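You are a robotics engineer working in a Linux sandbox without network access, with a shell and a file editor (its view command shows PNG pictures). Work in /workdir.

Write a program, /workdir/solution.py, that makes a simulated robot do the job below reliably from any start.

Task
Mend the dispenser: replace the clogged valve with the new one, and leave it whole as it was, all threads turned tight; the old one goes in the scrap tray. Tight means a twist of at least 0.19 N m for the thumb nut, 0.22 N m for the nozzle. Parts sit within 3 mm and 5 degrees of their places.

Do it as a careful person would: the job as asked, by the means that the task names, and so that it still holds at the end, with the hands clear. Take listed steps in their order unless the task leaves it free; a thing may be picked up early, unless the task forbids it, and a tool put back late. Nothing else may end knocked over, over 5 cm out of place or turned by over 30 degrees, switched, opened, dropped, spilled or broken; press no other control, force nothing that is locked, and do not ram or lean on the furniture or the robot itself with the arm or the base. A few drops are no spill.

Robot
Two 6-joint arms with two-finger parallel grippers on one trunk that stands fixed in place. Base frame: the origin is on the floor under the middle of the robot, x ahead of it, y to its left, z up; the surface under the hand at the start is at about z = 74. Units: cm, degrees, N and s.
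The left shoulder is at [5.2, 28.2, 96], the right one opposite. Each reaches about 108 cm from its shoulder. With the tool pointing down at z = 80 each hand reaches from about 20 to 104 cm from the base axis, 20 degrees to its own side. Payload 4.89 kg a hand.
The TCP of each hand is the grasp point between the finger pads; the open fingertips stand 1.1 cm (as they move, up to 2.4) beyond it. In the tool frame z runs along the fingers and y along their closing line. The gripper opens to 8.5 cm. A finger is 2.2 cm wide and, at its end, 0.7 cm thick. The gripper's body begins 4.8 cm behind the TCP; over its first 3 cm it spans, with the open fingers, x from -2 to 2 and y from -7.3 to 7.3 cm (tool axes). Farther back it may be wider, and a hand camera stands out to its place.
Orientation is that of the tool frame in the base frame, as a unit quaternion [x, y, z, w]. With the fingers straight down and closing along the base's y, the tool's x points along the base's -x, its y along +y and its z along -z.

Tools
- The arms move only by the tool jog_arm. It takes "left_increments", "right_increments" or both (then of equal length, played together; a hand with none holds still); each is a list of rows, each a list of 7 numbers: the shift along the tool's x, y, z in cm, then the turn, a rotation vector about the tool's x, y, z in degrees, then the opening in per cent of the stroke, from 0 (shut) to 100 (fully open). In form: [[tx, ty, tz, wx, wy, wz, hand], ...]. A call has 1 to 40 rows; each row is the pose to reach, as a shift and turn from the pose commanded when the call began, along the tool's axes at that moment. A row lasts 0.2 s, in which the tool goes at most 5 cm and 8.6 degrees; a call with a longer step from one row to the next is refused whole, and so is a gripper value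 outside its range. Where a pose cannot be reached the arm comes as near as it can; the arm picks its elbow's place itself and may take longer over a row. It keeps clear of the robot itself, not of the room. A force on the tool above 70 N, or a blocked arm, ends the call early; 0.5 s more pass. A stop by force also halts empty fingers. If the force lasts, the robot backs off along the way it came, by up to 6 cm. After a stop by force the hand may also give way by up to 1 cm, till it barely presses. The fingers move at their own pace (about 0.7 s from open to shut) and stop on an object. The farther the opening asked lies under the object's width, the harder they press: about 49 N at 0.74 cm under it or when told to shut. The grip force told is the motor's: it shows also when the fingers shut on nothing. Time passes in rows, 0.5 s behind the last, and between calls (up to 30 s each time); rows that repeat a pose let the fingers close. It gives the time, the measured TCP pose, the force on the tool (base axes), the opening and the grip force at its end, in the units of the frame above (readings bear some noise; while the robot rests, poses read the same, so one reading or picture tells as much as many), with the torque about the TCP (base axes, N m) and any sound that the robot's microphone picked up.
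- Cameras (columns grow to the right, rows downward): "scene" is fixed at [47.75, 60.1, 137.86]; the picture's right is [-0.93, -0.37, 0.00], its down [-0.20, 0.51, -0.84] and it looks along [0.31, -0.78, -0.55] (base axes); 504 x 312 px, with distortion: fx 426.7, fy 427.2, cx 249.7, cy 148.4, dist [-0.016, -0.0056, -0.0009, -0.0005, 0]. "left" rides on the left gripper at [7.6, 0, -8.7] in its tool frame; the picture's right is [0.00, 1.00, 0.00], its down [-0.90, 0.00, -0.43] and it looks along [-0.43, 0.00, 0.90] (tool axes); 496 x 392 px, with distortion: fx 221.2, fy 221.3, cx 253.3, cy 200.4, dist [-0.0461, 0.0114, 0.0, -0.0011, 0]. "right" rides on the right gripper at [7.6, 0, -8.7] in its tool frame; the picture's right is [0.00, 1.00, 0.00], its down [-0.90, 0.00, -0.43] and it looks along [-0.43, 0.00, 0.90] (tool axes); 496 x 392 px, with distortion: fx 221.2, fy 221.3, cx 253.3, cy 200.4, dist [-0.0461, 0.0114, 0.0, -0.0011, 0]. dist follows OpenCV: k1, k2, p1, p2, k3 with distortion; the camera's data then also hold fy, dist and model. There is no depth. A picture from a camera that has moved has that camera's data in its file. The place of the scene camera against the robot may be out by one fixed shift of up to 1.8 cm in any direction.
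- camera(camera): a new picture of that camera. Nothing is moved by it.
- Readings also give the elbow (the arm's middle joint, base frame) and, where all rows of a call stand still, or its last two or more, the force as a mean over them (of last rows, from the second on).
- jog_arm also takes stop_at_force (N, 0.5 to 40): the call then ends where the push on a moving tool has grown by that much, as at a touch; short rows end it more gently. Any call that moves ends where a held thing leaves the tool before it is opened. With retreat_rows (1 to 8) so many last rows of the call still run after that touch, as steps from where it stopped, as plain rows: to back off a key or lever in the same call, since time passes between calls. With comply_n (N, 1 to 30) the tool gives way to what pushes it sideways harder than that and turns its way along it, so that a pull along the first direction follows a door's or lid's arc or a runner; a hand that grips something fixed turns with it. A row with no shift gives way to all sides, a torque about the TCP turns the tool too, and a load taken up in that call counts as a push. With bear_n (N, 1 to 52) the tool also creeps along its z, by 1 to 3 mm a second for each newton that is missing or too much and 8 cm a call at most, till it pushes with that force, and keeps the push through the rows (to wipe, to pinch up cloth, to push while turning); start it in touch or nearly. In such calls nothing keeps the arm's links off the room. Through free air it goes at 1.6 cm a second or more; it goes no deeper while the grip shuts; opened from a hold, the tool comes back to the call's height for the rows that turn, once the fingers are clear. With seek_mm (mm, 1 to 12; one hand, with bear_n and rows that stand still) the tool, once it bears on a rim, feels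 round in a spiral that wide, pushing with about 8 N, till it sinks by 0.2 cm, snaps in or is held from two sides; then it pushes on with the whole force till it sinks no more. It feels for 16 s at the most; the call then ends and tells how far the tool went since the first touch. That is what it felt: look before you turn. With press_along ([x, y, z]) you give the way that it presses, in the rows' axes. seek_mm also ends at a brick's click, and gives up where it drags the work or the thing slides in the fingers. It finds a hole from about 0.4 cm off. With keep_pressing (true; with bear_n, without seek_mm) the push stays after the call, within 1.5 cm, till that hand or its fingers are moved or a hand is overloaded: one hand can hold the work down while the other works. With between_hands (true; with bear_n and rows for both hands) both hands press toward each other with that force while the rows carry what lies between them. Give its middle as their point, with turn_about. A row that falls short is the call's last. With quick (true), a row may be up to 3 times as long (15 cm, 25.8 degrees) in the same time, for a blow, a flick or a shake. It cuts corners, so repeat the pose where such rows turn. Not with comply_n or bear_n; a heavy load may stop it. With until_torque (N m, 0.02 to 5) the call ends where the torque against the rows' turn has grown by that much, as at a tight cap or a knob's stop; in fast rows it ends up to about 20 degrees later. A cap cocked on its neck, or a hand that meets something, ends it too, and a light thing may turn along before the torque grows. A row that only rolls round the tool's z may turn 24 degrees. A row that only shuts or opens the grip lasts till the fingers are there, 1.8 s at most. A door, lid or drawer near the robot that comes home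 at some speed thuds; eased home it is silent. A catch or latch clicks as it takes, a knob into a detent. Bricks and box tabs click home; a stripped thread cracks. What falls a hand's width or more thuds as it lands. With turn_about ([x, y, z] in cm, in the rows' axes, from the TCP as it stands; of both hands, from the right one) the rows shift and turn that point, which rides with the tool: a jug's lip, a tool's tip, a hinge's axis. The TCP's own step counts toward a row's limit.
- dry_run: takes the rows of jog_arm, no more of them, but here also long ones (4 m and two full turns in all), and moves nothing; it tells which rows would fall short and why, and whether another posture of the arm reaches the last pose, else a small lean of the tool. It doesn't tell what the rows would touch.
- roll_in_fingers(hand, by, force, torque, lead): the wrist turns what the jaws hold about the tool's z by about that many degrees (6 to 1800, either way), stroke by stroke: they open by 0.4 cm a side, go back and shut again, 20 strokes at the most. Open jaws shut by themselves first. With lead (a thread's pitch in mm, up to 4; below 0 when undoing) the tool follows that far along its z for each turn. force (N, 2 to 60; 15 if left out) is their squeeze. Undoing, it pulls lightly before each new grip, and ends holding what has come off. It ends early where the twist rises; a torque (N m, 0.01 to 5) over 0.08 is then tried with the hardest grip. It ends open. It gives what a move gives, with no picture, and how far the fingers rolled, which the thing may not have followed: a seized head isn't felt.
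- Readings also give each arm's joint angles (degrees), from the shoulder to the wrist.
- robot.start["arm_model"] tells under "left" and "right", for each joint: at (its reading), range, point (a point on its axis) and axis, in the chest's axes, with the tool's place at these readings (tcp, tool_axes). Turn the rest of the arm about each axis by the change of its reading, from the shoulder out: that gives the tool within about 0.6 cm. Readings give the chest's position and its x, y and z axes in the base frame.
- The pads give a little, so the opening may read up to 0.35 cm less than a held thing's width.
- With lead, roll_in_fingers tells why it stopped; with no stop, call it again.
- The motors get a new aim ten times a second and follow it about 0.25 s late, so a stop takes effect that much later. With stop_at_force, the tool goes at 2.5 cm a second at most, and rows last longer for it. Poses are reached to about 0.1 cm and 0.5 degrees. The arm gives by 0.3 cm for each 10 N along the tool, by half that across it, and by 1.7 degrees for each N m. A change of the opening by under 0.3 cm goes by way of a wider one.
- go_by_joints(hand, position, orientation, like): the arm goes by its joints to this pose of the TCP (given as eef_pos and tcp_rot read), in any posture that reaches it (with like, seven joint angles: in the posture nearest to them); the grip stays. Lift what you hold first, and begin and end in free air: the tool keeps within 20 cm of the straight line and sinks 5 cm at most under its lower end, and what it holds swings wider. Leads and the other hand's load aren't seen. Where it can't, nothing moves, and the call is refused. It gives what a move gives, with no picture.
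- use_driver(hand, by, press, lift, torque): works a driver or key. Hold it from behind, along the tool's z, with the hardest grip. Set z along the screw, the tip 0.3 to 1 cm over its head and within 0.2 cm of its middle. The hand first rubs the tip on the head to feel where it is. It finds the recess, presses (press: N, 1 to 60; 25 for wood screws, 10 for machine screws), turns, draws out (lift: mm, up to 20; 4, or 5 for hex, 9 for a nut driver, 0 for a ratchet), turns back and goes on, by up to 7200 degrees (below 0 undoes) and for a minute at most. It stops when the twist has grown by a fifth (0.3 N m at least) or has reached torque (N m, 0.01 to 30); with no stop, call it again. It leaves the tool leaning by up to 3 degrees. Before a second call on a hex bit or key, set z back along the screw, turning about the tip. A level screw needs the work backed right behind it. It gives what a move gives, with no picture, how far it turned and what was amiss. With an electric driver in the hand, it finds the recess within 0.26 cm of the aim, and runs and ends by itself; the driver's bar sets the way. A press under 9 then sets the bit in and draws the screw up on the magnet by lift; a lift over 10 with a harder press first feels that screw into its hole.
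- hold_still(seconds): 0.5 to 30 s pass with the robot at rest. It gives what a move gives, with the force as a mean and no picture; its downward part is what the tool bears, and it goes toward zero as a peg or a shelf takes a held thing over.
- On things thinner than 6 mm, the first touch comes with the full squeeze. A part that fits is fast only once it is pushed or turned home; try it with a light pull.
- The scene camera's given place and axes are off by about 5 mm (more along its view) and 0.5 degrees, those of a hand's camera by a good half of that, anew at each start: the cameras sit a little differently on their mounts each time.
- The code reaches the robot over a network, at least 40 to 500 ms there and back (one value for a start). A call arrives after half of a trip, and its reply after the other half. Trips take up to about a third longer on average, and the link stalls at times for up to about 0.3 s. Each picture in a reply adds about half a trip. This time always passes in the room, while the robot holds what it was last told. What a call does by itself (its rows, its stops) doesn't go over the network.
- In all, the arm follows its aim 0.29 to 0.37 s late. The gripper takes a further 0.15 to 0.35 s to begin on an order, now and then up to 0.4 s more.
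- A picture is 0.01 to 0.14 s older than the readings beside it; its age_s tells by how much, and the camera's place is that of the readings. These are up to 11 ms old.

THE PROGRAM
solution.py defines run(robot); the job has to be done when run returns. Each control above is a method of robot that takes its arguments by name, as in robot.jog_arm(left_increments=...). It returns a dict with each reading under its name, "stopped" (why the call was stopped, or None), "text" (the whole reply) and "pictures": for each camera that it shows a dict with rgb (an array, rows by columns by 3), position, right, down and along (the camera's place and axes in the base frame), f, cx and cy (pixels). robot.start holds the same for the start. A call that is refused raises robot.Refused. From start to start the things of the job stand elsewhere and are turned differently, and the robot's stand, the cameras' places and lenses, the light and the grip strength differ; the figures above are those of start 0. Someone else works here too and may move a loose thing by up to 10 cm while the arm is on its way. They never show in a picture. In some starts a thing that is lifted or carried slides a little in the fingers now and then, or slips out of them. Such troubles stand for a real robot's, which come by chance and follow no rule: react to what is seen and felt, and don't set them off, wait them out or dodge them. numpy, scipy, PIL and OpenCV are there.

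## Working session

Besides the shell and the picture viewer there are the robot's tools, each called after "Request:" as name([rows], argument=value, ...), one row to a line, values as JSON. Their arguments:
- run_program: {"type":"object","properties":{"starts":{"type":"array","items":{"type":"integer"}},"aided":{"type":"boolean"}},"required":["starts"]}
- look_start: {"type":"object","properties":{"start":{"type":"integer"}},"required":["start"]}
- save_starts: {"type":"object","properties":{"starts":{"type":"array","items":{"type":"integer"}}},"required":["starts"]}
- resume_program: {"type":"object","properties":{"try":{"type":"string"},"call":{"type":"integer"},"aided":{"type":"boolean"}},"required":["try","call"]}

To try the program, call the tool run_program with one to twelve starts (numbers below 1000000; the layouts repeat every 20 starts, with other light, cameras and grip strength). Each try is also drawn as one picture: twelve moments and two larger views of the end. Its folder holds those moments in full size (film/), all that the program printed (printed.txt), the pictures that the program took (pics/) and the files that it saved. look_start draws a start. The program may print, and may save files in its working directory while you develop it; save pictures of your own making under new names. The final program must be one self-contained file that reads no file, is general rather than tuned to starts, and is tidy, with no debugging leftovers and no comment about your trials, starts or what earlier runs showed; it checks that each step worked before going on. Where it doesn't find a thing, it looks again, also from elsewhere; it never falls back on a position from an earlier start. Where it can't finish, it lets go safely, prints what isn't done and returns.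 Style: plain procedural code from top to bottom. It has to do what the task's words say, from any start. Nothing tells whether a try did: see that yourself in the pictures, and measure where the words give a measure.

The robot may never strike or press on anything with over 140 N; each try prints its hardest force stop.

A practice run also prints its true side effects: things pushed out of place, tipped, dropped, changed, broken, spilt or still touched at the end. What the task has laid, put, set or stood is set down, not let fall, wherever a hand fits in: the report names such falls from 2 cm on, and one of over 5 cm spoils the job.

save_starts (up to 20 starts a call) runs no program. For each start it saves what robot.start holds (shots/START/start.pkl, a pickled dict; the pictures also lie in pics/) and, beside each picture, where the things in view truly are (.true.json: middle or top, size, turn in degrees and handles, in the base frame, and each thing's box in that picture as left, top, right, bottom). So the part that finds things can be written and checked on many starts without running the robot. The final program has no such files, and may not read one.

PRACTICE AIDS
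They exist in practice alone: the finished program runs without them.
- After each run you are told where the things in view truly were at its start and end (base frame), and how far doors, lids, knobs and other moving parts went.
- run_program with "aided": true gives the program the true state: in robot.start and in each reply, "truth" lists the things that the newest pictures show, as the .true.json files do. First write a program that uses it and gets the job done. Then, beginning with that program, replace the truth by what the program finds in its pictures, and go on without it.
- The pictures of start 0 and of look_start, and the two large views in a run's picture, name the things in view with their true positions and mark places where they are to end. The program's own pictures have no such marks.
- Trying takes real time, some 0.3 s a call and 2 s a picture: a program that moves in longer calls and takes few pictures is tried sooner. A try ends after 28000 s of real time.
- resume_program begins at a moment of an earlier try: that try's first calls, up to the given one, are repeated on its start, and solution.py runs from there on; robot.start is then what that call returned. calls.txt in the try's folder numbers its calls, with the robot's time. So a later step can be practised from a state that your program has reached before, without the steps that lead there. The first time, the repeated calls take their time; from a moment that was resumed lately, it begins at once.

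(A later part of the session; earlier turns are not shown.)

View /tmp/m.png

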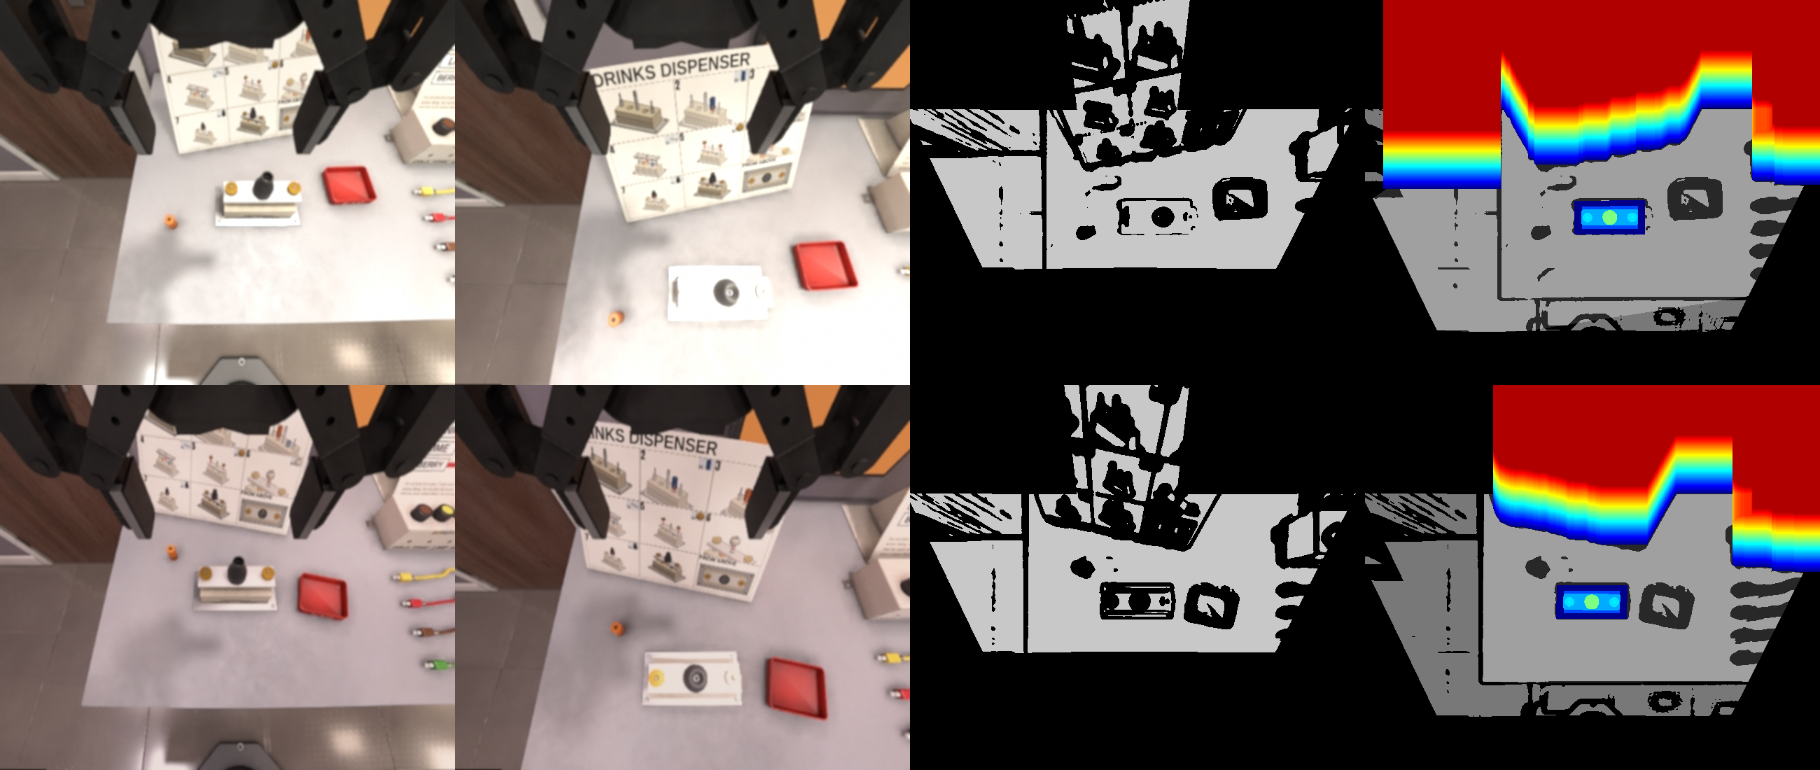

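```bash
cd /workdir; ls; ls dev; sed -n 1,420p dev/sol.py
```

```text
__pycache__
dev
pics
runs
shots
solution.py
start0
a1.py
a2.py
base.py
col.py
e1.py
e10.py
e11.py
e2.py
e3.py
e4.py
e5.py
e6.py
e7.py
e8.py
e9.py
lg.sh
mk.sh
mont.py
mounts.pkl
o1.py
o2.py
o3.py
off.py
ov.py
pk.py
sab.py
slides.py
sol.py
t1.py
t2.py
t3.py
t4.py
vis.py
wrap.py
"""Replaces the dispenser's clogged valve, with the left hand and the camera that rides on it.

Units are cm, degrees, N and N m. An aim of the hand is (x, y, z, yaw, lean), where yaw 0 and lean 0
is straight down. A pose of a thing is (x, y, z of its middle, azimuth, tilt).
"""
from types import SimpleNamespace

import cv2
import numpy as np
from scipy.ndimage import binary_fill_holes
from scipy.optimize import least_squares
from scipy.spatial.transform import Rotation


class Mishap(Exception):
    """A step went wrong and can be tried again."""


class Unfinished(Exception):
    """The job cannot go on."""


job = SimpleNamespace()

DOWN = np.diag([-1.0, 1.0, -1.0])
OPEN = 8.5
UP = np.array([0, 0, 1.0, 0, 0])

# The dispenser: distances from its post, and heights above the table.
STUD_AT, SOCKET_AT = 6.4, 3.2
BLOCK_TOP, STUD_TOP, POST_TOP = 5.6, 10.3, 12.4

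# Maps of the table are indexed [y, x].
CELL = 0.2
CORNER = np.array([20.0, -60.0])
GRID = CORNER + CELL * np.dstack(np.meshgrid(np.arange(550), np.arange(650)))


# ---------------------------------------------------------------- shapes of the things

def round_outline(profile, bores):
    """Edges of a turned part: rows of point, tangent, two face normals, fewest and most faces seen, length."""
    profile = np.array([(0, 0), *profile, (0, profile[-1][1])], float)
    profile[:, 1] -= profile[-1, 1] / 2
    steps = np.diff(profile, axis=0)
    normals = steps[:, ::-1] * [1, -1] / np.linalg.norm(steps, axis=1)[:, None]
    circles = [((radius, profile[end, 1]), normals[end], normals[end], 2) for radius, end in bores]
    for k in range(1, len(steps)):
        convex = steps[k - 1, 0] * steps[k, 1] > steps[k - 1, 1] * steps[k, 0]
        circles.append((profile[k], normals[k - 1], normals[k], 1 if convex else 2))
    rows = []
    for point, first, second, fewest in circles:
        count = max(12, int(point[0] * 16))
        for a in np.arange(count) * 2 * np.pi / count:
            rows.append([*spun(point, a), -np.sin(a), np.cos(a), 0, *spun(first, a), *spun(second, a),
                         fewest, 2, 2 * np.pi * point[0] / count])
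    for k in np.flatnonzero(steps[:, 1] > 0):
        length = np.linalg.norm(steps[k])
        count = int(np.ceil(length / 0.8))
        for a in np.arange(20) * np.pi / 10:
            for share in (np.arange(count) + 0.5) / count:
                rows.append([*spun(profile[k] + share * steps[k], a), *spun(steps[k] / length, a),
                             *spun(normals[k], a - np.pi / 20), *spun(normals[k], a + np.pi / 20),
                             1, 1, length / count])
    return np.array(rows, np.float32)


def spun(pair, angle):
    return pair[0] * np.cos(angle), pair[0] * np.sin(angle), pair[1]


def box_outline(size, holes=()):
    """Edges of a flat box and of the holes along its top, in the rows of round_outline."""
    half, unit, rows = np.array(size) / 2, np.eye(3), []
    for along, across in ((0, 1), (1, 0)):
        count = int(size[along] / 0.7)
        for side, up in ((-1, -1), (-1, 1), (1, -1), (1, 1)):
            for share in (np.arange(count) + 0.5) / count * 2 - 1:
                point = half * (share * unit[along] + side * unit[across] + up * unit[2])
                rows.append([*point, *unit[along], *(side * unit[across]), 0, 0, up, 1, 2, 0.3])
    for x, radius in holes:
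        for a in np.arange(16) * np.pi / 8:
            rows.append([x + radius * np.cos(a), radius * np.sin(a), half[2], -np.sin(a), np.cos(a), 0,
                         0, 0, 1, 0, 0, 1, 2, 2, radius * np.pi / 4])
    return np.array(rows, np.float32)


# width and height: its size. band: the stretch of its height that the fingers can hold, grip: the best height there.
# rests: the tilts at which it can lie. seat and pin: where its foot belongs, and the top of what it goes onto.
# pitch, thread: of its thread and the length engaged, twist: the torque it is tightened with.
# colours: the ranges of its hue, chroma and glow (see prepare).
ANY = (-999, 999)
NOZZLE = dict(name='nozzle', width=3.95, height=5.8, band=(0, 2.05), grip=1.25, rests=(0, 101, 180),
              seat=8.4, pin=POST_TOP, pitch=0.15, thread=0.35, twist=0.42, colours=(ANY, (0, 0.35), (-9, -0.3)),
              outline=round_outline([(2, 0), (2, 2.05), (1.2, 5.8)], [(1, -1), (1.6, 0)]))
DIFFUSER = dict(name='diffuser', width=2.8, height=1.9, band=(0, 0.82), grip=0.8, rests=(0, 90, 112, 180),
                seat=8.4, pin=POST_TOP, colours=(ANY, (0, 0.3), ANY),
                outline=round_outline([(1.39, 0), (1.39, 0.82), (0.96, 1.9)], [(0.64, -1), (0.64, 0)]))
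NUT = dict(name='thumb nut', width=2.55, height=1.5, band=(0.52, 1.5), grip=1.15, rests=(0, 42, 90, 180),
           seat=8.4, pin=STUD_TOP, pitch=0.1, thread=0.6, twist=0.34, colours=((60, 120), (0.3, 9), ANY),
           outline=round_outline([(0.7, 0), (0.7, 0.52), (1.27, 0.52), (1.27, 1.5)], [(0.34, -1), (0.34, 0)]))
PLATE = dict(name='clamp plate', width=4.4, height=0.8, band=(0, 0.8), grip=0.8, rests=(0,), round=False,
             seat=7.6, pin=POST_TOP, colours=(ANY, (0, 0.3), ANY),
             outline=box_outline((16, 4.4, 0.8), [(-STUD_AT, 0.35), (0, 0.68), (STUD_AT, 0.35)]))
NEW_VALVE = dict(name='new valve', width=2.2, height=4.2, band=(0, 4.2), grip=3.3, rests=(0, 90),
                 seat=3.4, pin=BLOCK_TOP, colours=((28, 64), (0.4, 9), (0.2, 9)),
                 outline=round_outline([(1.07, 0), (1.07, 4.2)], [(0.37, -1)]))
OLD_VALVE = dict(NEW_VALVE, name='clogged valve', colours=((24, 66), (0.3, 9), (-9, 0.6)))
TRAY = dict(name='scrap tray', height=2.8, rests=(0,), round=False, colours=((-15, 24), (0.45, 9), ANY),
            outline=box_outline((11, 9, 2.8)))


def new_thing(kind):
    thing = SimpleNamespace(**{'round': True, 'pitch': 0, 'thread': 0, **kind})
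    thing.pose = thing.home = None
    thing.fitted = thing.lost = False
    return thing


def attitude(poses):
    return Rotation.from_euler('ZY', np.asarray(poses)[..., 3:5], degrees=True).as_matrix()


def surface(thing, pose):
    return pose[:3] + thing.outline[:, :3] @ attitude(pose).T


def rest_height(thing, tilt):
    return -surface(thing, np.array([0, 0, 0, 0, tilt]))[:, 2].min()


def direction(angle):
    return np.array([np.cos(np.radians(angle)), np.sin(np.radians(angle))])


def angle_of(vector):
    return np.degrees(np.arctan2(vector[..., 1], vector[..., 0]))


def wrapped(angle):
    return (angle + 180) % 360 - 180


def apart(first, second):
    return np.linalg.norm(first[..., :2] - second[..., :2], axis=-1)


def on_axis(distance):
    """The point of the dispenser's long axis at that distance from the post."""
    return job.centre + distance * direction(job.heading)


def home_pose(part, above=0.0):
    return np.array([*part.home, job.table + part.seat + above + part.height / 2, job.heading, 0])


def is_upright(part):
    return abs(part.pose[4]) < 8


def is_on_pin(part):
    return (part.home is not None and apart(part.pose, part.home) < 0.5 and is_upright(part)
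            and part.pose[2] - part.height / 2 < job.table + part.pin - 0.3)


# ---------------------------------------------------------------- seeing

def prepare(picture):
    """Colours (against the table's) and edge directions of a picture, without what the fingers hide."""
    light = np.log(picture['rgb'].astype(np.float32) + 15)
    if job.cast is None:
        job.cast = np.median(light[20:230, 120:380].reshape(-1, 3), axis=0)
    red, green, blue = np.moveaxis(light - job.cast, 2, 0)
    smooth = cv2.GaussianBlur(np.dstack([(red + green + blue) / 3, red - green, green - blue]), (0, 0), 0.6)
    chroma = np.hypot(smooth[..., 1], smooth[..., 2])
    gx, gy = cv2.Scharr(smooth, -1, 1, 0) / 32, cv2.Scharr(smooth, -1, 0, 1) / 32
    strength = np.sqrt((gx * gx + gy * gy).sum(2)) + 1e-6
    scale = strength * (cv2.GaussianBlur(strength, (0, 0), 2.5) + 0.015)
    rows, columns = np.indices(red.shape)
    x, y = (columns - picture['cx']) / picture['f'], (rows - picture['cy']) / picture['f']
    usable = y < 0 if job.held else (y < 0.13) | (abs(x) < 0.26) & (y < 0.56)
    edges = np.dstack([(gx * gx - gy * gy).sum(2) / scale, (2 * gx * gy).sum(2) / scale, np.ones_like(scale)])
    edges *= usable[..., None]
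    return SimpleNamespace(picture=picture, colours=(angle_of(smooth[..., 1:]), chroma, red + chroma),
                           redness=smooth[..., 1], strength=strength, usable=usable, edges=edges,
                           soft_edges=cv2.GaussianBlur(edges, (0, 0), 1.3))


def camera_pose(view, mount=None):
    picture = view.picture
    mount = job.mount if mount is None else mount
    frame = np.column_stack([picture['right'], picture['down'], picture['along']])
    return picture['position'] - job.shift + frame @ mount[:3], frame @ Rotation.from_rotvec(mount[3:]).as_matrix()


def to_pixels(view, points):
    picture = view.picture
    k1, k2, p1, p2, k3 = map(float, picture.get('dist', np.zeros(5)))
    depth = np.maximum(points[..., 2], 0.1)
    x, y = np.clip(points[..., 0] / depth, -2, 2), np.clip(points[..., 1] / depth, -2, 2)
    rr = x * x + y * y
    bend = 1 + rr * (k1 + rr * (k2 + rr * k3))
    return (picture['f'] * (x * bend + 2 * p1 * x * y + p2 * (rr + 2 * x * x)) + picture['cx'],
            picture.get('fy', picture['f']) * (y * bend + p1 * (rr + 2 * y * y) + 2 * p2 * x * y) + picture['cy'])


def project(view, points, mount=None):
    origin, frame = camera_pose(view, mount)
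    return to_pixels(view, (points - origin) @ frame)


def sample(image, pixels):
    columns, rows = (np.atleast_2d(values).astype(np.float32) for values in pixels)
    return cv2.remap(image.astype(np.float32, copy=False), columns, rows, cv2.INTER_LINEAR)


def map_pixels(view, z):
    """Where each cell of the map, at height z, lies in the picture."""
    return project(view, np.dstack([GRID, np.broadcast_to(z, GRID.shape[:2])]))


def coloured(view, thing):
    tests = [(low <= values) & (values < high) for values, (low, high) in zip(view.colours, thing.colours)]
    return (np.all(tests, axis=0) & view.usable).astype(np.float32)


def colour_match(views, thing, poses):
    """The share of the thing's body that shows its colour, in the view that shows most."""
    points = poses[:, None, :3] + 0.7 * thing.outline[::3, :3] @ attitude(poses).transpose(0, 2, 1)
    return np.max([sample(coloured(view, thing), project(view, points)).mean(1) for view in views], axis=0)


def seen_edges(view, thing, poses):
    """Pixels, directions in the picture and lengths of the edges that each pose would show."""
    rows = thing.outline
    origin, frame = camera_pose(view)
    turn = attitude(poses)
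    eye = np.einsum('pij,pi->pj', turn, origin - poses[:, :3]).astype(np.float32)
    faces = sum((eye @ rows[:, k:k + 3].T > (rows[:, :3] * rows[:, k:k + 3]).sum(1)).astype(np.int8) for k in (6, 9))
    seen = (faces >= rows[:, 12]) & (faces <= rows[:, 13])
    if thing.name == 'thumb nut':
        underside = thing.band[0] - thing.height / 2 + 0.02
        hub = (rows[:, 2] < underside) & (np.hypot(rows[:, 0], rows[:, 1]) < 1)
        share = (underside - rows[hub, 2]) / (eye[:, 2:] - rows[hub, 2] + 1e-6)
        crossing = rows[hub, :2] + share[..., None] * (eye[:, None, :2] - rows[hub, :2])
        seen[:, hub] &= (share < 0) | (np.linalg.norm(crossing, axis=2) > thing.width / 2)
    to_camera = (turn.transpose(0, 2, 1) @ frame).astype(np.float32)
    points, tangents = (rows[:, :3] - eye[:, None]) @ to_camera, rows[:, 3:6] @ to_camera
    du, dv = (tangents[..., k] - tangents[..., 2] * points[..., k] / points[..., 2] for k in (0, 1))
    return to_pixels(view, points), du, dv, seen * rows[:, 14]


def edge_match(views, thing, poses, soft=False):
    """How well the edges of each pose are borne out by the pictures: about 1 and more for a true pose."""
    total = length = visible = 0
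    for view in views:
        pixels, du, dv, weight = seen_edges(view, thing, poses)
        size = np.sqrt(du * du + dv * dv) + 1e-6
        found = sample(view.soft_edges if soft else view.edges, pixels)
        total = total + (weight * (found[..., 0] * (dv * dv - du * du) - found[..., 1] * 2 * du * dv) / size).sum(1)
        length = length + (weight * size).sum(1)
        visible = visible + (weight * size * found[..., 2]).sum(1)
    return total / np.maximum(visible, 0.8 * length)


def refine(views, thing, seeds, spread):
    """The pose near the seeds whose edges match best, and its match."""
    chance = np.random.default_rng(0)
    best = np.atleast_2d(seeds)
    for step in range(7):
        poses = best[chance.integers(len(best), size=160 if step else 480)]
        poses = np.vstack([best, poses + chance.normal(size=poses.shape) * spread * 0.55 ** step])
        values = edge_match(views, thing, poses, soft=step < 2)
        best = poses[np.argsort(-values)[:8 - step]]
    return best[0], float(values.max())


def play_of(thing, tilt, slide, rise=0.0):
    """The spread with which a pose of that tilt is refined."""
    turn = 3 if not thing.round else 12 if 8 < tilt < 172 else 0
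    return np.array([slide, slide, rise, turn, 0])


def scattered_poses(view, thing, region, support, tilts):
    """Random poses at rest on the support, wherever the picture has edges and the thing's colour."""
    chance = np.random.default_rng(0)
    busy = cv2.dilate(cv2.GaussianBlur(view.strength, (0, 0), 1), np.ones((9, 9))) > 0.025
    likely = cv2.GaussianBlur(coloured(view, thing), (0, 0), 3) * (busy if thing.height != TRAY['height'] else 1)
    cells = region & (sample(likely, map_pixels(view, support + thing.height / 2)) > 0.3)
    places, poses = np.column_stack([GRID[cells], support[cells]]), []
    for tilt in tilts:
        count = min(len(places) * 2, 8000) if thing.round and tilt % 180 == 0 else min(len(places) * 24, 24000)
        points = places[chance.integers(max(len(places), 1), size=count)] + [0, 0, rest_height(thing, tilt)]
        poses.append(np.column_stack([points, chance.uniform(-180, 180, count), np.full(count, tilt)]))
    return np.vstack(poses)


def likely_poses(view, thing, poses):
    """The best few of the poses, refined, as (match, pose)."""
    values = np.concatenate([edge_match([view], thing, poses[k:k + 3000], soft=True)
                             for k in range(0, len(poses), 3000)] + [[]])
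    found = []
    while len(found) < 10 and values.max(initial=0) > 0.15:
        top = poses[values.argmax()]
        near = apart(poses, top) < 1.2
        alike = np.flatnonzero(near & (poses[:, 4] == top[4]))
        seeds = poses[alike[np.argsort(-values[alike])[:6]]]
        pose, value = refine([view], thing, seeds, play_of(thing, top[4], 0.25))
        found.append((value * min(1, 0.4 + colour_match([view], thing, pose[None])[0]), pose))
        values[near] = 0
    found.sort(key=lambda entry: -entry[0])
    return [(value, pose) for k, (value, pose) in enumerate(found) if all(apart(pose, other) > 1.5 for _, other in found[:k])]


def plain_cells(view):
    """The cells of the table's plane that the picture shows, and those of them that are bare."""
    pixels = map_pixels(view, job.table)
    seen = sample(view.usable, pixels) > 0.99
    return seen, seen & (sample(cv2.GaussianBlur(view.strength, (0, 0), 1), pixels) < 0.018)


def look():
    view = prepare(job.robot.camera(camera='left')['pictures']['left'])
    view.tcp, view.axes = tcp(), tool_axes()
    seen, plain = plain_cells(view)
    job.bare[seen] = plain[seen]
    return view


# ---------------------------------------------------------------- room for the hand

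def cells_of(points):
    return np.clip(np.rint((points[..., :2] - CORNER) / CELL).astype(np.int32), 0, np.array(GRID.shape[1::-1]) - 1)


def rectangle(centre, size, angle):
    return cv2.boxPoints((tuple(map(float, centre[:2])), size, float(angle)))


def disc(radius):
    return cv2.getStructuringElement(cv2.MORPH_ELLIPSE, (2 * round(radius / CELL) + 1,) * 2)


def distance_inside(mask):
    return cv2.distanceTransform(mask.astype(np.uint8), cv2.DIST_L2, 5) * CELL


def heights(margin=0.0, but=None):
    """A map of the height of everything known, grown sideways by the margin."""
    field = job.backdrop.copy()
    solids = [(0.4, rectangle(job.centre, (20, 9.5), job.heading)),
              (BLOCK_TOP, rectangle(job.centre, (15.8, 6.3), job.heading)),
              (POST_TOP, rectangle(job.centre, (1.2, 1.2), job.heading))]
    solids += [(STUD_TOP, rectangle(on_axis(at), (0.7, 0.7), job.heading)) for at in (-STUD_AT, STUD_AT)]
    solids += [(PLATE['seat'], rectangle(place, (2, 2), job.heading)) for place in job.kept_valves]
    if job.tray.pose is not None and but is not job.tray:
        for size, top in (((11, 9), TRAY['height']), ((10.2, 8.2), 0.4)):
            cv2.fillConvexPoly(field, cells_of(rectangle(job.tray.pose, size, job.tray.pose[3])), top)
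    for part in job.parts:
        if part.pose is not None and part is not but and part is not job.held:
            points = surface(part, part.pose)
            solids.append((points[:, 2].max() - job.table, points))
    for top, points in solids:
        layer = cv2.fillConvexPoly(np.zeros_like(field), cv2.convexHull(cells_of(points)), float(top))
        field = np.maximum(field, layer)
    return job.table + (cv2.dilate(field, disc(margin)) if margin else field)


def tip_length(gap):
    """How far the fingertips stand beyond the TCP."""
    return float(np.interp(gap, [2.6, 4.4, 6, OPEN], [2.39, 2.19, 1.86, 1.07]))


def hand_points(gap, shut=None):
    """Points of the hand and what it holds, in the tool's axes; the fingers may shut down to the second gap."""
    tip, half = tip_length(gap if shut is None else shut), gap / 2
    slices = [(tip, 1.1, half, half + 0.7), (tip - 1.7, 1.1, half, half + 1.3), (tip - 3.7, 1.4, half, half + 2.4),
              (-3.2, 1.9, half * 0.6, half + 3), (-4.8, 2, 0, max(6.3, half + 3.1)), (-7.8, 3.8, 0, 6.3),
              (-14, 4.5, 0, 4.5), (-19, 5, 0, 5), (-24, 6, 0, 6)]
    points = [(x, side * y, z) for z, deep, inner, outer in slices for side in (-1, 1)
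              for x in np.linspace(-deep, deep, int(deep * 2) + 2)
              for y in np.linspace(inner, outer, int(outer - inner) + 2)]
    points += [(x, y, -6.7) for x in (5, 6.5, 8, 9.5) for y in (-2.5, -1, 1, 2.5)]
    return np.vstack([points, job.held.body]) if job.held else np.array(points)


def tool_frame(aims):
    return attitude(aims) @ DOWN


def lowest(field, aims, points):
    """For each aim, the z of the TCP at which one of the points would touch."""
    offsets = points @ tool_frame(aims).transpose(0, 2, 1)
    cells = cells_of(aims[:, None, :3] + offsets)
    return (field[cells[..., 1], cells[..., 0]] - offsets[..., 2]).max(1)


def overreach(aims):
    """By how much the wrist would be farther from the arm's base than the arm is long."""
    wrist = aims[..., :3] - 24.2 * tool_frame(aims)[..., 2]
    return apart(wrist, job.base) - 10.5 - np.sqrt(79.5 ** 2 - (wrist[..., 2] - job.shoulder[2]) ** 2)


def bearing(point):
    """The yaw at which the wrist's roll is in the middle of its range."""
    return angle_of(point[:2] - job.shoulder[:2])


def aims_at(point, offset, yaws, leans):
    """All aims within reach, of these yaws and leans, that bring the offset (tool axes) to the point."""
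    yaws = wrapped(np.asarray(yaws, float) - bearing(point))
    aims = np.array([(*point[:3], bearing(point) + yaw, lean) for yaw in yaws for lean in leans])
    aims[:, :3] -= tool_frame(aims) @ offset
    return aims[(abs(aims[:, 3] - bearing(point)) < 167) & (overreach(aims + 7 * UP) < 0)]


def roomiest(aims, costs, points, spare, but=None):
    """The cheapest aim that has room, raised by at most its spare height, and its cost; tight room costs extra."""
    best = np.inf, None
    for margin, extra in ((1.0, 0), (0.5, 12), (0.1, 35)) if len(aims) else ():
```

```bash
cd /workdir; sed -n 420,800p dev/sol.py
```

```text
    for margin, extra in ((1.0, 0), (0.5, 12), (0.1, 35)) if len(aims) else ():
        rise = np.maximum(0, lowest(heights(margin, but), aims, points) + 0.1 - aims[:, 2])
        totals = np.where(rise <= spare, costs + extra + 20 * rise, np.inf)
        k = totals.argmin()
        if totals[k] < best[0]:
            best = totals[k], aims[k] + rise[k] * UP
    return best


def free_spot(near, room, length=0.0, kept=None):
    """The bare place nearest to a point that has that much room around it, or around a line along the dispenser."""
    free = job.bare & (job.inland > 0) & (heights() < job.table + 0.1)
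    if kept is not None:
        free &= cv2.fillConvexPoly(np.zeros(free.shape, np.uint8), cells_of(kept), 1) == 0
    space = distance_inside(free)
    line = [cells_of(GRID + share * length * direction(job.heading)) for share in np.linspace(-0.5, 0.5, 5)]
    space = np.min([space[cells[..., 1], cells[..., 0]] for cells in line], axis=0)
    costs = (apart(GRID, near) + 12 * np.maximum(0, room - space) + 1.5 * np.maximum(0, 11 - job.inland)
             + 10 * np.maximum(0, apart(GRID, job.base) - 83) + 2 * np.maximum(0, GRID[..., 0] - job.centre[0]))
    costs[space < 2.5] = np.inf
    if np.isinf(costs.min()):
        raise Unfinished('there is no bare place on the table')
    return GRID[np.unravel_index(costs.argmin(), costs.shape)]


# ---------------------------------------------------------------- moving

def tcp():
    return np.array(job.now['left_eef_pos'], float)


def tool_axes():
    return Rotation.from_quat(job.now['left_tcp_rot']).as_matrix()


def measured_aim():
    axes, joints = tool_axes(), job.now['left_joint angles']
    rolled = joints[6] - joints[0]
    yaw = rolled + wrapped(angle_of(axes[:, 1]) - 90 - rolled)
    return np.array([*tcp(), yaw, np.degrees(np.arctan2(axes[2, 0], -axes[2, 2]))])


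def play(aims, gaps=None, **options):
    """Moves the hand through the aims, one a row, keeps track of what it was last told, and tells if it was stopped."""
    aims = np.array(aims)
    gaps = np.broadcast_to(job.gap if gaps is None else gaps, len(aims))
    for first in range(0, len(aims), 40):
        start, rows, turn = job.aim, [], np.zeros(3)
        for aim, gap in zip(aims[first:first + 40], gaps[first:]):
            short = Rotation.from_matrix(job.frame.T @ tool_frame(aim)).as_rotvec(degrees=True)
            ways = [short * (1 + laps * 360 / (np.linalg.norm(short) + 1e-9)) for laps in (0, -1, 1)]
            turn = min(ways, key=lambda way: np.linalg.norm(way - turn))
            rows.append([*map(float, job.frame.T @ (aim[:3] - start[:3])), *map(float, turn), float(gap / OPEN * 100)])
        job.now = job.robot.jog_arm(left_increments=rows, **options)
        job.aim, job.frame, job.gap = aim.copy(), tool_frame(aim), gap
        stopped = job.now['stopped']
        if stopped or 'bear_n' in options or 'out of reach' in job.now['text']:
            catch_up(start, 'stop_at_force' in options or 'until_torque' in options)
        if job.held and ('left the tool' in (stopped or '') or job.now['left_finger_gap'] < job.held.span - 0.5):
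            job.held.pose[:2] = tcp()[:2]
            job.held = None
            raise Mishap('it slipped out of the fingers')
        if stopped:
            return True
    return False


def catch_up(start, on_course):
    """After a call that ended early, the hand's aim is where it stands."""
    measured, course = measured_aim(), job.aim[:3] - start[:3]
    if not on_course:
        job.aim, job.frame = measured, tool_axes()
        return
    if np.linalg.norm(course) > 0.3:
        measured[:3] = start[:3] + course * ((tcp() - start[:3]) @ course) / (course @ course)
    else:
        measured[:2] = job.aim[:2]
    job.aim[:3] = measured[:3]
    if abs(measured[3] - job.aim[3]) > 1:
        job.aim[3] = measured[3]
    job.frame = tool_frame(job.aim)


def glide(corners, gap=None):
    """Moves smoothly through free air along the corners, slower where the way bends."""
    way = np.vstack([job.aim, *corners])
    steps = np.diff(way, axis=0)
    lengths = np.linalg.norm(steps[:, :3], axis=1)
    units = steps[:, :3] / np.maximum(lengths, 0.2)[:, None]
    bends = np.r_[0, 2 * np.linalg.norm(np.diff(units, axis=0), axis=1)]
    efforts = np.maximum(lengths / 3, np.hypot(steps[:, 3], steps[:, 4]) / 7.5)
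    clock = np.r_[0, np.cumsum(np.column_stack([bends, efforts]).ravel() + 1e-6)]
    pace = np.r_[0.35, 0.7, np.ones(int(max(0, np.ceil(clock[-1] - 2.2)))), 0.7, 0.35, 0.1]
    ticks = np.cumsum(pace) / pace.sum() * clock[-1]
    aims = np.column_stack([np.interp(ticks, clock, values) for values in np.repeat(way, 2, axis=0)[:-1].T])
    gaps = None if gap is None else np.where(ticks >= clock[2] * (len(corners) > 1), gap, job.gap)
    if play(aims, gaps):
        raise Mishap('the hand met something on its way')
    if np.linalg.norm(job.now['left_wrist_force']) < 3:
        job.aim[:3] += 0.3 * (tcp() - job.aim[:3])
        drift = Rotation.from_matrix(tool_axes() @ job.frame.T).as_rotvec()
        job.frame = Rotation.from_rotvec(drift * (1 if np.linalg.norm(drift) > 0.012 else 0.4)).as_matrix() @ job.frame


def travel(goal, gap=None):
    """Goes low over whatever is in the way, to the goal or as near above it as there is safe room."""
    way = np.linspace(job.aim, goal, 41)
    inward = (job.base[:2] - way[:, :2]) / apart(way, job.base)[:, None]
    way[1:, :2] += (np.maximum(0, overreach(way))[:, None] * inward)[1:]
    if job.held:
        z = lowest(heights(1.0), way, hand_points(job.held.span)) + 0.9
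    else:
        field = np.maximum(heights(1.5), job.table + NOZZLE['height'])
        z = np.maximum(*(lowest(field, way, hand_points(opening)) for opening in (job.gap, gap or job.gap))) + 1.2
    z[0], z[-1] = max(z[0], job.aim[2]), max(z[-1], goal[2])
    k = 0
    while k < len(z) - 1:
        step = ((z[k + 1:] - z[k]) / np.arange(1, len(z) - k)).argmax() + 1
        z[k:k + step + 1] = np.linspace(z[k], z[k + step], step + 1)
        k += step
    way[:, 2] = z
    glide(way, gap)


def feel(z, force, step=0.3):
    """Moves slowly up or down to z, and tells if it met that force on the way."""
    count = int(np.ceil(abs(z - job.aim[2]) / step + 0.01))
    return play(np.linspace(job.aim, job.aim + (z - job.aim[2]) * UP, count + 1)[1:], stop_at_force=force)


def set_fingers(gap):
    play([job.aim] * 3, gap)


def let_go():
    span, job.held = job.held.span, None
    set_fingers(span + 1.2)


def peer(point, yaw, distance):
    """A picture of the point from that far along the fingers, with about that yaw."""
    aims = aims_at(point, [0, 0, distance], yaw + np.arange(0, 360, 15), np.arange(-40, 41, 10))
    if not len(aims):
        raise Mishap('it is out of reach')
    rise = np.maximum(0, lowest(heights(1.5), aims, hand_points(OPEN)) + 1.2 - aims[:, 2])
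    travel(aims[(abs(wrapped(aims[:, 3] - yaw)) / 10 + abs(aims[:, 4]) / 3 + 2 * rise).argmin()], None if job.held else OPEN)
    return look()


# ---------------------------------------------------------------- finding things

def find_dispenser(view):
    """The post's place and the long axis, from the nozzle with a thumb nut on either side, as (match, place, angle)."""
    nozzle, nut = new_thing(NOZZLE), new_thing(NUT)
    support = np.full(GRID.shape[:2], job.table + nozzle.seat)
    poses = scattered_poses(view, nozzle, apart(GRID, job.base) < 95, support, [0])
    angles, best = np.arange(0, 180, 2), (0, None, None)
    for value, pose in likely_poses(view, nozzle, poses)[:4]:
        ring = np.tile([*pose[:2], job.table + nut.seat + nut.height / 2, 0, 0], (2, len(angles), 1))
        ring[..., :2] += np.multiply.outer([-STUD_AT, STUD_AT], direction(angles).T)
        k = np.min([edge_match([view], nut, side, soft=True) for side in ring], axis=0).argmax()
        (first, first_value), (second, second_value) = (refine([view], nut, side[k], play_of(nut, 0, 0.3)) for side in ring)
        if min(value, first_value, second_value) > best[0] and abs(apart(first, second) - 2 * STUD_AT) < 0.6:
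            best = min(value, first_value, second_value), (first[:2] + second[:2]) / 2, angle_of(second - first)
    return best


def map_table(views):
    """Finds the table's top as the bare surface around the dispenser; what closes it off behind is taken to be tall."""
    top = np.zeros(GRID.shape[:2], bool)
    around = abs(apart(GRID, job.centre) - 11) < 3
    for view in views:
        labels = cv2.connectedComponents(plain_cells(view)[1].astype(np.uint8), connectivity=4)[1]
        counts = np.bincount(labels[around & (GRID[..., 0] < job.centre[0] + 6)], minlength=2)
        if counts[1:].max() * CELL ** 2 > 20:
            top |= labels == counts[1:].argmax() + 1
    if not top.any():
        raise Unfinished('the table could not be made out')
    hull = cv2.fillConvexPoly(np.zeros(top.shape, np.uint8), cv2.convexHull(cells_of(GRID[top])), 1)
    behind = ~binary_fill_holes(top) & (GRID[..., 0] > job.centre[0] + 8) & (GRID[..., 1] < GRID[top][:, 1].max() - 3)
    tall = cv2.morphologyEx(behind.astype(np.uint8), cv2.MORPH_OPEN, np.ones((60, 60), np.uint8))
    job.backdrop = np.minimum(27, 1.6 * CELL * np.cumsum(tall, axis=1)).astype(np.float32)
    job.inland = distance_inside(hull)


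def survey():
    """Looks over the table from above until the dispenser is found."""
    views, best = [], (0, None, None)
    for x, y in ((58, 8), (76, 8), (60, -12), (62, 28), (48, 8)):
        glide([np.array([x, y, job.table + 38, 0, 0])], OPEN)
        views.append(look())
        best = max(best, find_dispenser(views[-1]), key=lambda entry: entry[0])
        if len(views) > 1 and best[0] > 0.6:
            job.centre, job.heading = best[1:]
            return views
    raise Unfinished('the dispenser was not found')


def touch_table():
    """Measures the table's height with the fingertips."""
    gap = 2.6
    z = job.table + tip_length(gap)
    travel(np.array([*free_spot(job.centre, 6), z, 0, 0]), gap)
    if not feel(z + 1.5, 4, 0.5) and feel(z - 2, 3):
        job.table = tcp()[2] - tip_length(gap)


def calibrate():
    """Fits the camera's mounting and the dispenser's place to pictures of the two thumb nuts from all sides."""
    nut = new_thing(NUT)
    top = job.table + nut.seat + nut.height
    views = [peer(np.array([*job.centre, top]), bearing(job.centre) + yaw, distance)
             for yaw, distance in ((20, 20), (110, 10), (20, 10), (-70, 10), (-160, 10))]
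    terms = np.vstack([np.hstack([view.axes, np.eye(3)[:, :2]]) for view in views])
    offsets = np.concatenate([view.picture['position'] - view.tcp for view in views])
    job.shift[:2] = np.linalg.lstsq(terms, offsets, rcond=None)[0][3:]
    for _ in range(2):
        marks = []
        for view in views:
            for at in (-STUD_AT, STUD_AT):
                pose, value = refine([view], nut, [*on_axis(at), top - nut.height / 2, 0, 0], play_of(nut, 0, 0.4))
                if value > 0.8:
                    marks.append((view, at, np.array(project(view, np.array([*pose[:2], top])))))
        if len(marks) < 5:
            raise Mishap('the thumb nuts were not seen well enough')
        start = np.r_[job.mount, job.centre, job.heading]
        fit = least_squares(mark_errors, start, args=(marks, top), loss='soft_l1', f_scale=0.3).x
        job.mount, job.centre, job.heading = fit[:6], fit[6:8], fit[8]


def mark_errors(guess, marks, top):
    errors = [project(view, np.array([*(guess[6:8] + at * direction(guess[8])), top]), guess[:6]) - pixel
              for view, at, pixel in marks]
    return np.concatenate([*errors, guess[:3] / 1.5, guess[3:6] / 0.03])


def proposals(view, thing, ruled_out):
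    """Poses at which the picture may show the thing: at rest on the table or on something known, or on its pin."""
    region = (job.inland > 0) & (job.backdrop < 4) & (apart(GRID, job.centre) < 37)
    for part in job.parts:
        if part is not thing and part.pose is not None and part.outline is thing.outline:
            ruled_out = [*ruled_out, part.pose]
    poses = scattered_poses(view, thing, region, heights(but=thing), thing.rests)
    if thing.home is not None:
        poses = np.vstack([poses, [home_pose(thing, above) for above in np.arange(0, thing.pin - thing.seat, 0.2)]])
    for pose in ruled_out:
        poses = poses[np.linalg.norm(poses[:, :3] - pose[:3], axis=1) > 1.8]
    return [pose for value, pose in likely_poses(view, thing, poses)[:3] if value > 0.5]


def ring_marks(views, pose, end):
    """How striped a valve is near its top (end 1) or its foot (end -1), where its two dark rings belong."""
    axis, along, total = attitude(pose)[:, 2], end * np.linspace(0.5, 1.8, 20), 0
    for view in views:
        facing = np.cross(np.cross(axis, camera_pose(view)[0] - pose[:3]), axis)
        turns = Rotation.from_rotvec(np.outer([-0.5, 0, 0.5], axis)).apply(facing / np.linalg.norm(facing))
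        glow = sample(view.colours[2], project(view, pose[:3] + 1.07 * turns[:, None] + np.outer(along, axis))).mean(0)
        total += np.std(glow - np.polyval(np.polyfit(along, glow, 1), along))
    return total


def identify(views, thing, guess):
    """The pose near the guess, in any way of lying, that fits the views best, and its match."""
    foot, fits = guess[2] - rest_height(thing, guess[4]), []
    for tilt in thing.rests:
        turns = np.arange(0, 360, 20) if thing.round and tilt % 180 else [0]
        seeds = [[*guess[:2], foot + rest_height(thing, tilt), guess[3] + turn, tilt] for turn in turns]
        pose = refine(views, thing, np.array(seeds), play_of(thing, tilt, 0.5, 0.25))[0]
        leeway = [0, 0, 0, 0, 3 if not thing.round or tilt % 180 else 0]
        fits.append(refine(views, thing, pose, play_of(thing, tilt, 0.12, 0.15) / [1, 1, 1, 2, 1] + leeway))
    pose, value = max(fits, key=lambda fit: fit[1])
    if thing is job.new_valve and ring_marks(views, pose, 1) > ring_marks(views, pose, -1) * (1 if pose[4] else 1.5):
        pose = np.array([*pose[:3], pose[3] + 180, 180 - pose[4]])
    return pose, value * min(1, 0.5 + colour_match(views, thing, pose[None])[0])


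def examine(thing, guess):
    """Looks closely from two sides whether the thing is there, and takes over its pose if so."""
    nearest = on_axis(np.clip((guess[:2] - job.centre) @ direction(job.heading), -STUD_AT, STUD_AT))
    yaw = angle_of(nearest - guess[:2]) if 2 < apart(nearest, guess) < 11 else bearing(guess)
    views = [peer(guess[:3], yaw + turn, 9 if thing.round else 13) for turn in (-40, 40)]
    pose, value = identify(views, thing, guess)
    if value > 0.65:
        thing.pose, thing.lost = pose, False
    return value > 0.65


def search(thing, views=(), ruled_out=()):
    """Finds a thing: in the given views, then around where it last was, then all over the table."""
    last = job.centre if thing.pose is None else thing.pose[:2]
    around = [(job.centre + shift, yaw) for shift, yaw in (((-10, 0), 0), ((9, 0), 150), ((-5, 20), -30),
                                                          ((-5, -20), 0), ((14, 18), -30), ((12, -18), -30))]
    around.sort(key=lambda vantage: apart(vantage[0], last))
    views, ruled_out, thing.pose = list(views), list(ruled_out), None
    for place, yaw in [(last, bearing(last))] * (len(views) + 1) + around:
        view = views.pop(0) if views else peer(np.array([*place, job.table]), yaw, 23)
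        for guess in proposals(view, thing, ruled_out):
            if examine(thing, guess):
                return
            ruled_out.append(guess)
    raise Unfinished(f'the {thing.name} was not found')


def confirm(thing, view):
    """Tells whether the picture shows the thing about where it is taken to be, and corrects that place."""
    pose, value = refine([view], thing, thing.pose, play_of(thing, thing.pose[4], 0.3))
    seen = value > 0.6 and apart(pose, thing.pose) < 1 and colour_match([view], thing, pose[None])[0] > 0.15
    if seen:
        thing.pose = pose
    return seen


def is_seated(part):
    """Looks at a slant whether the part is on its pin and down on its seat."""
    seat = home_pose(part)
    for side in (90, -90):
        yaw = job.heading - side
        view = peer(seat[:3] - [*(5 * direction(yaw)), 0], yaw, 9)
        pose, value = refine([view], part, seat, np.array([0, 0, 0.5, 0, 0]))
        if value > 0.45 and abs(pose[2] - seat[2]) < 0.28:
            return True
    return False


def find_clogged_socket():
    """The clogged valve is the brown one of the two; the water valve is blue."""
    top = job.table + OLD_VALVE['seat'] + OLD_VALVE['height']
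    ring = 0.7 * direction(np.arange(0, 360, 30)).T
    for yaw in (job.heading - 90, job.heading - 45, job.heading - 135):
        view = peer(np.array([*job.centre, top]), yaw, 11)
        first, second = (np.median(sample(view.redness, project(view, np.column_stack([on_axis(at) + ring, [top] * 12]))))
                         for at in (-SOCKET_AT, SOCKET_AT))
        if abs(first - second) > 0.25:
            return SOCKET_AT * np.sign(second - first)
    raise Unfinished('the clogged valve could not be told from the water valve')


# ---------------------------------------------------------------- threads

def roll_limit(way):
    """The yaw at which the wrist's roll ends: way 1 undoes a thread, -1 does it up."""
    return 166 * way - job.now['left_joint angles'][0]


def rolled(yaw, z, pace=23):
    """Aims that roll the hand on the spot to that yaw and height."""
    goal = np.array([*job.aim[:2], z, yaw, 0])
    return list(np.linspace(job.aim, goal, int(np.ceil(abs(yaw - job.aim[3]) / pace + 0.01)) + 1)[1:])


def regrip(part, yaw, z, squeeze):
    """Lets go of a part that is on its thread, rolls to that yaw and takes hold again."""
    way = rolled(yaw, z)
    aims = [job.aim] * 2 + way + way[-1:] * 4
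    play(aims, [part.width + 1] * (len(aims) - 2) + [max(0, part.width - squeeze)] * 2)


def turn(part, yaw, pace=23, **options):
    """Turns the part along its thread to that yaw, and tells if the torque stopped it."""
    return play(rolled(yaw, job.aim[2] + part.pitch * (yaw - job.aim[3]) / 360, pace), **options)


def comes_free():
    """Tells by a light pull whether the part is off its thread."""
    z = tcp()[2]
    play([job.aim + 0.15 * UP] + [job.aim + 0.3 * UP] * 4)
    return job.now['left_wrist_force'][2] > -3 and tcp()[2] - z > 0.15


def unscrew(part):
    z = job.aim[2]
    end = z + home_pose(part, part.thread - 0.05)[2] - part.pose[2]
    for stroke in range(12):
        if comes_free():
            set_fingers(0)
            return
        regrip(part, roll_limit(-1), min(z + 0.92 * stroke * part.pitch, end), 0.8 if stroke else OPEN)
        turn(part, roll_limit(1))
    raise Mishap('it does not come off its thread')
```

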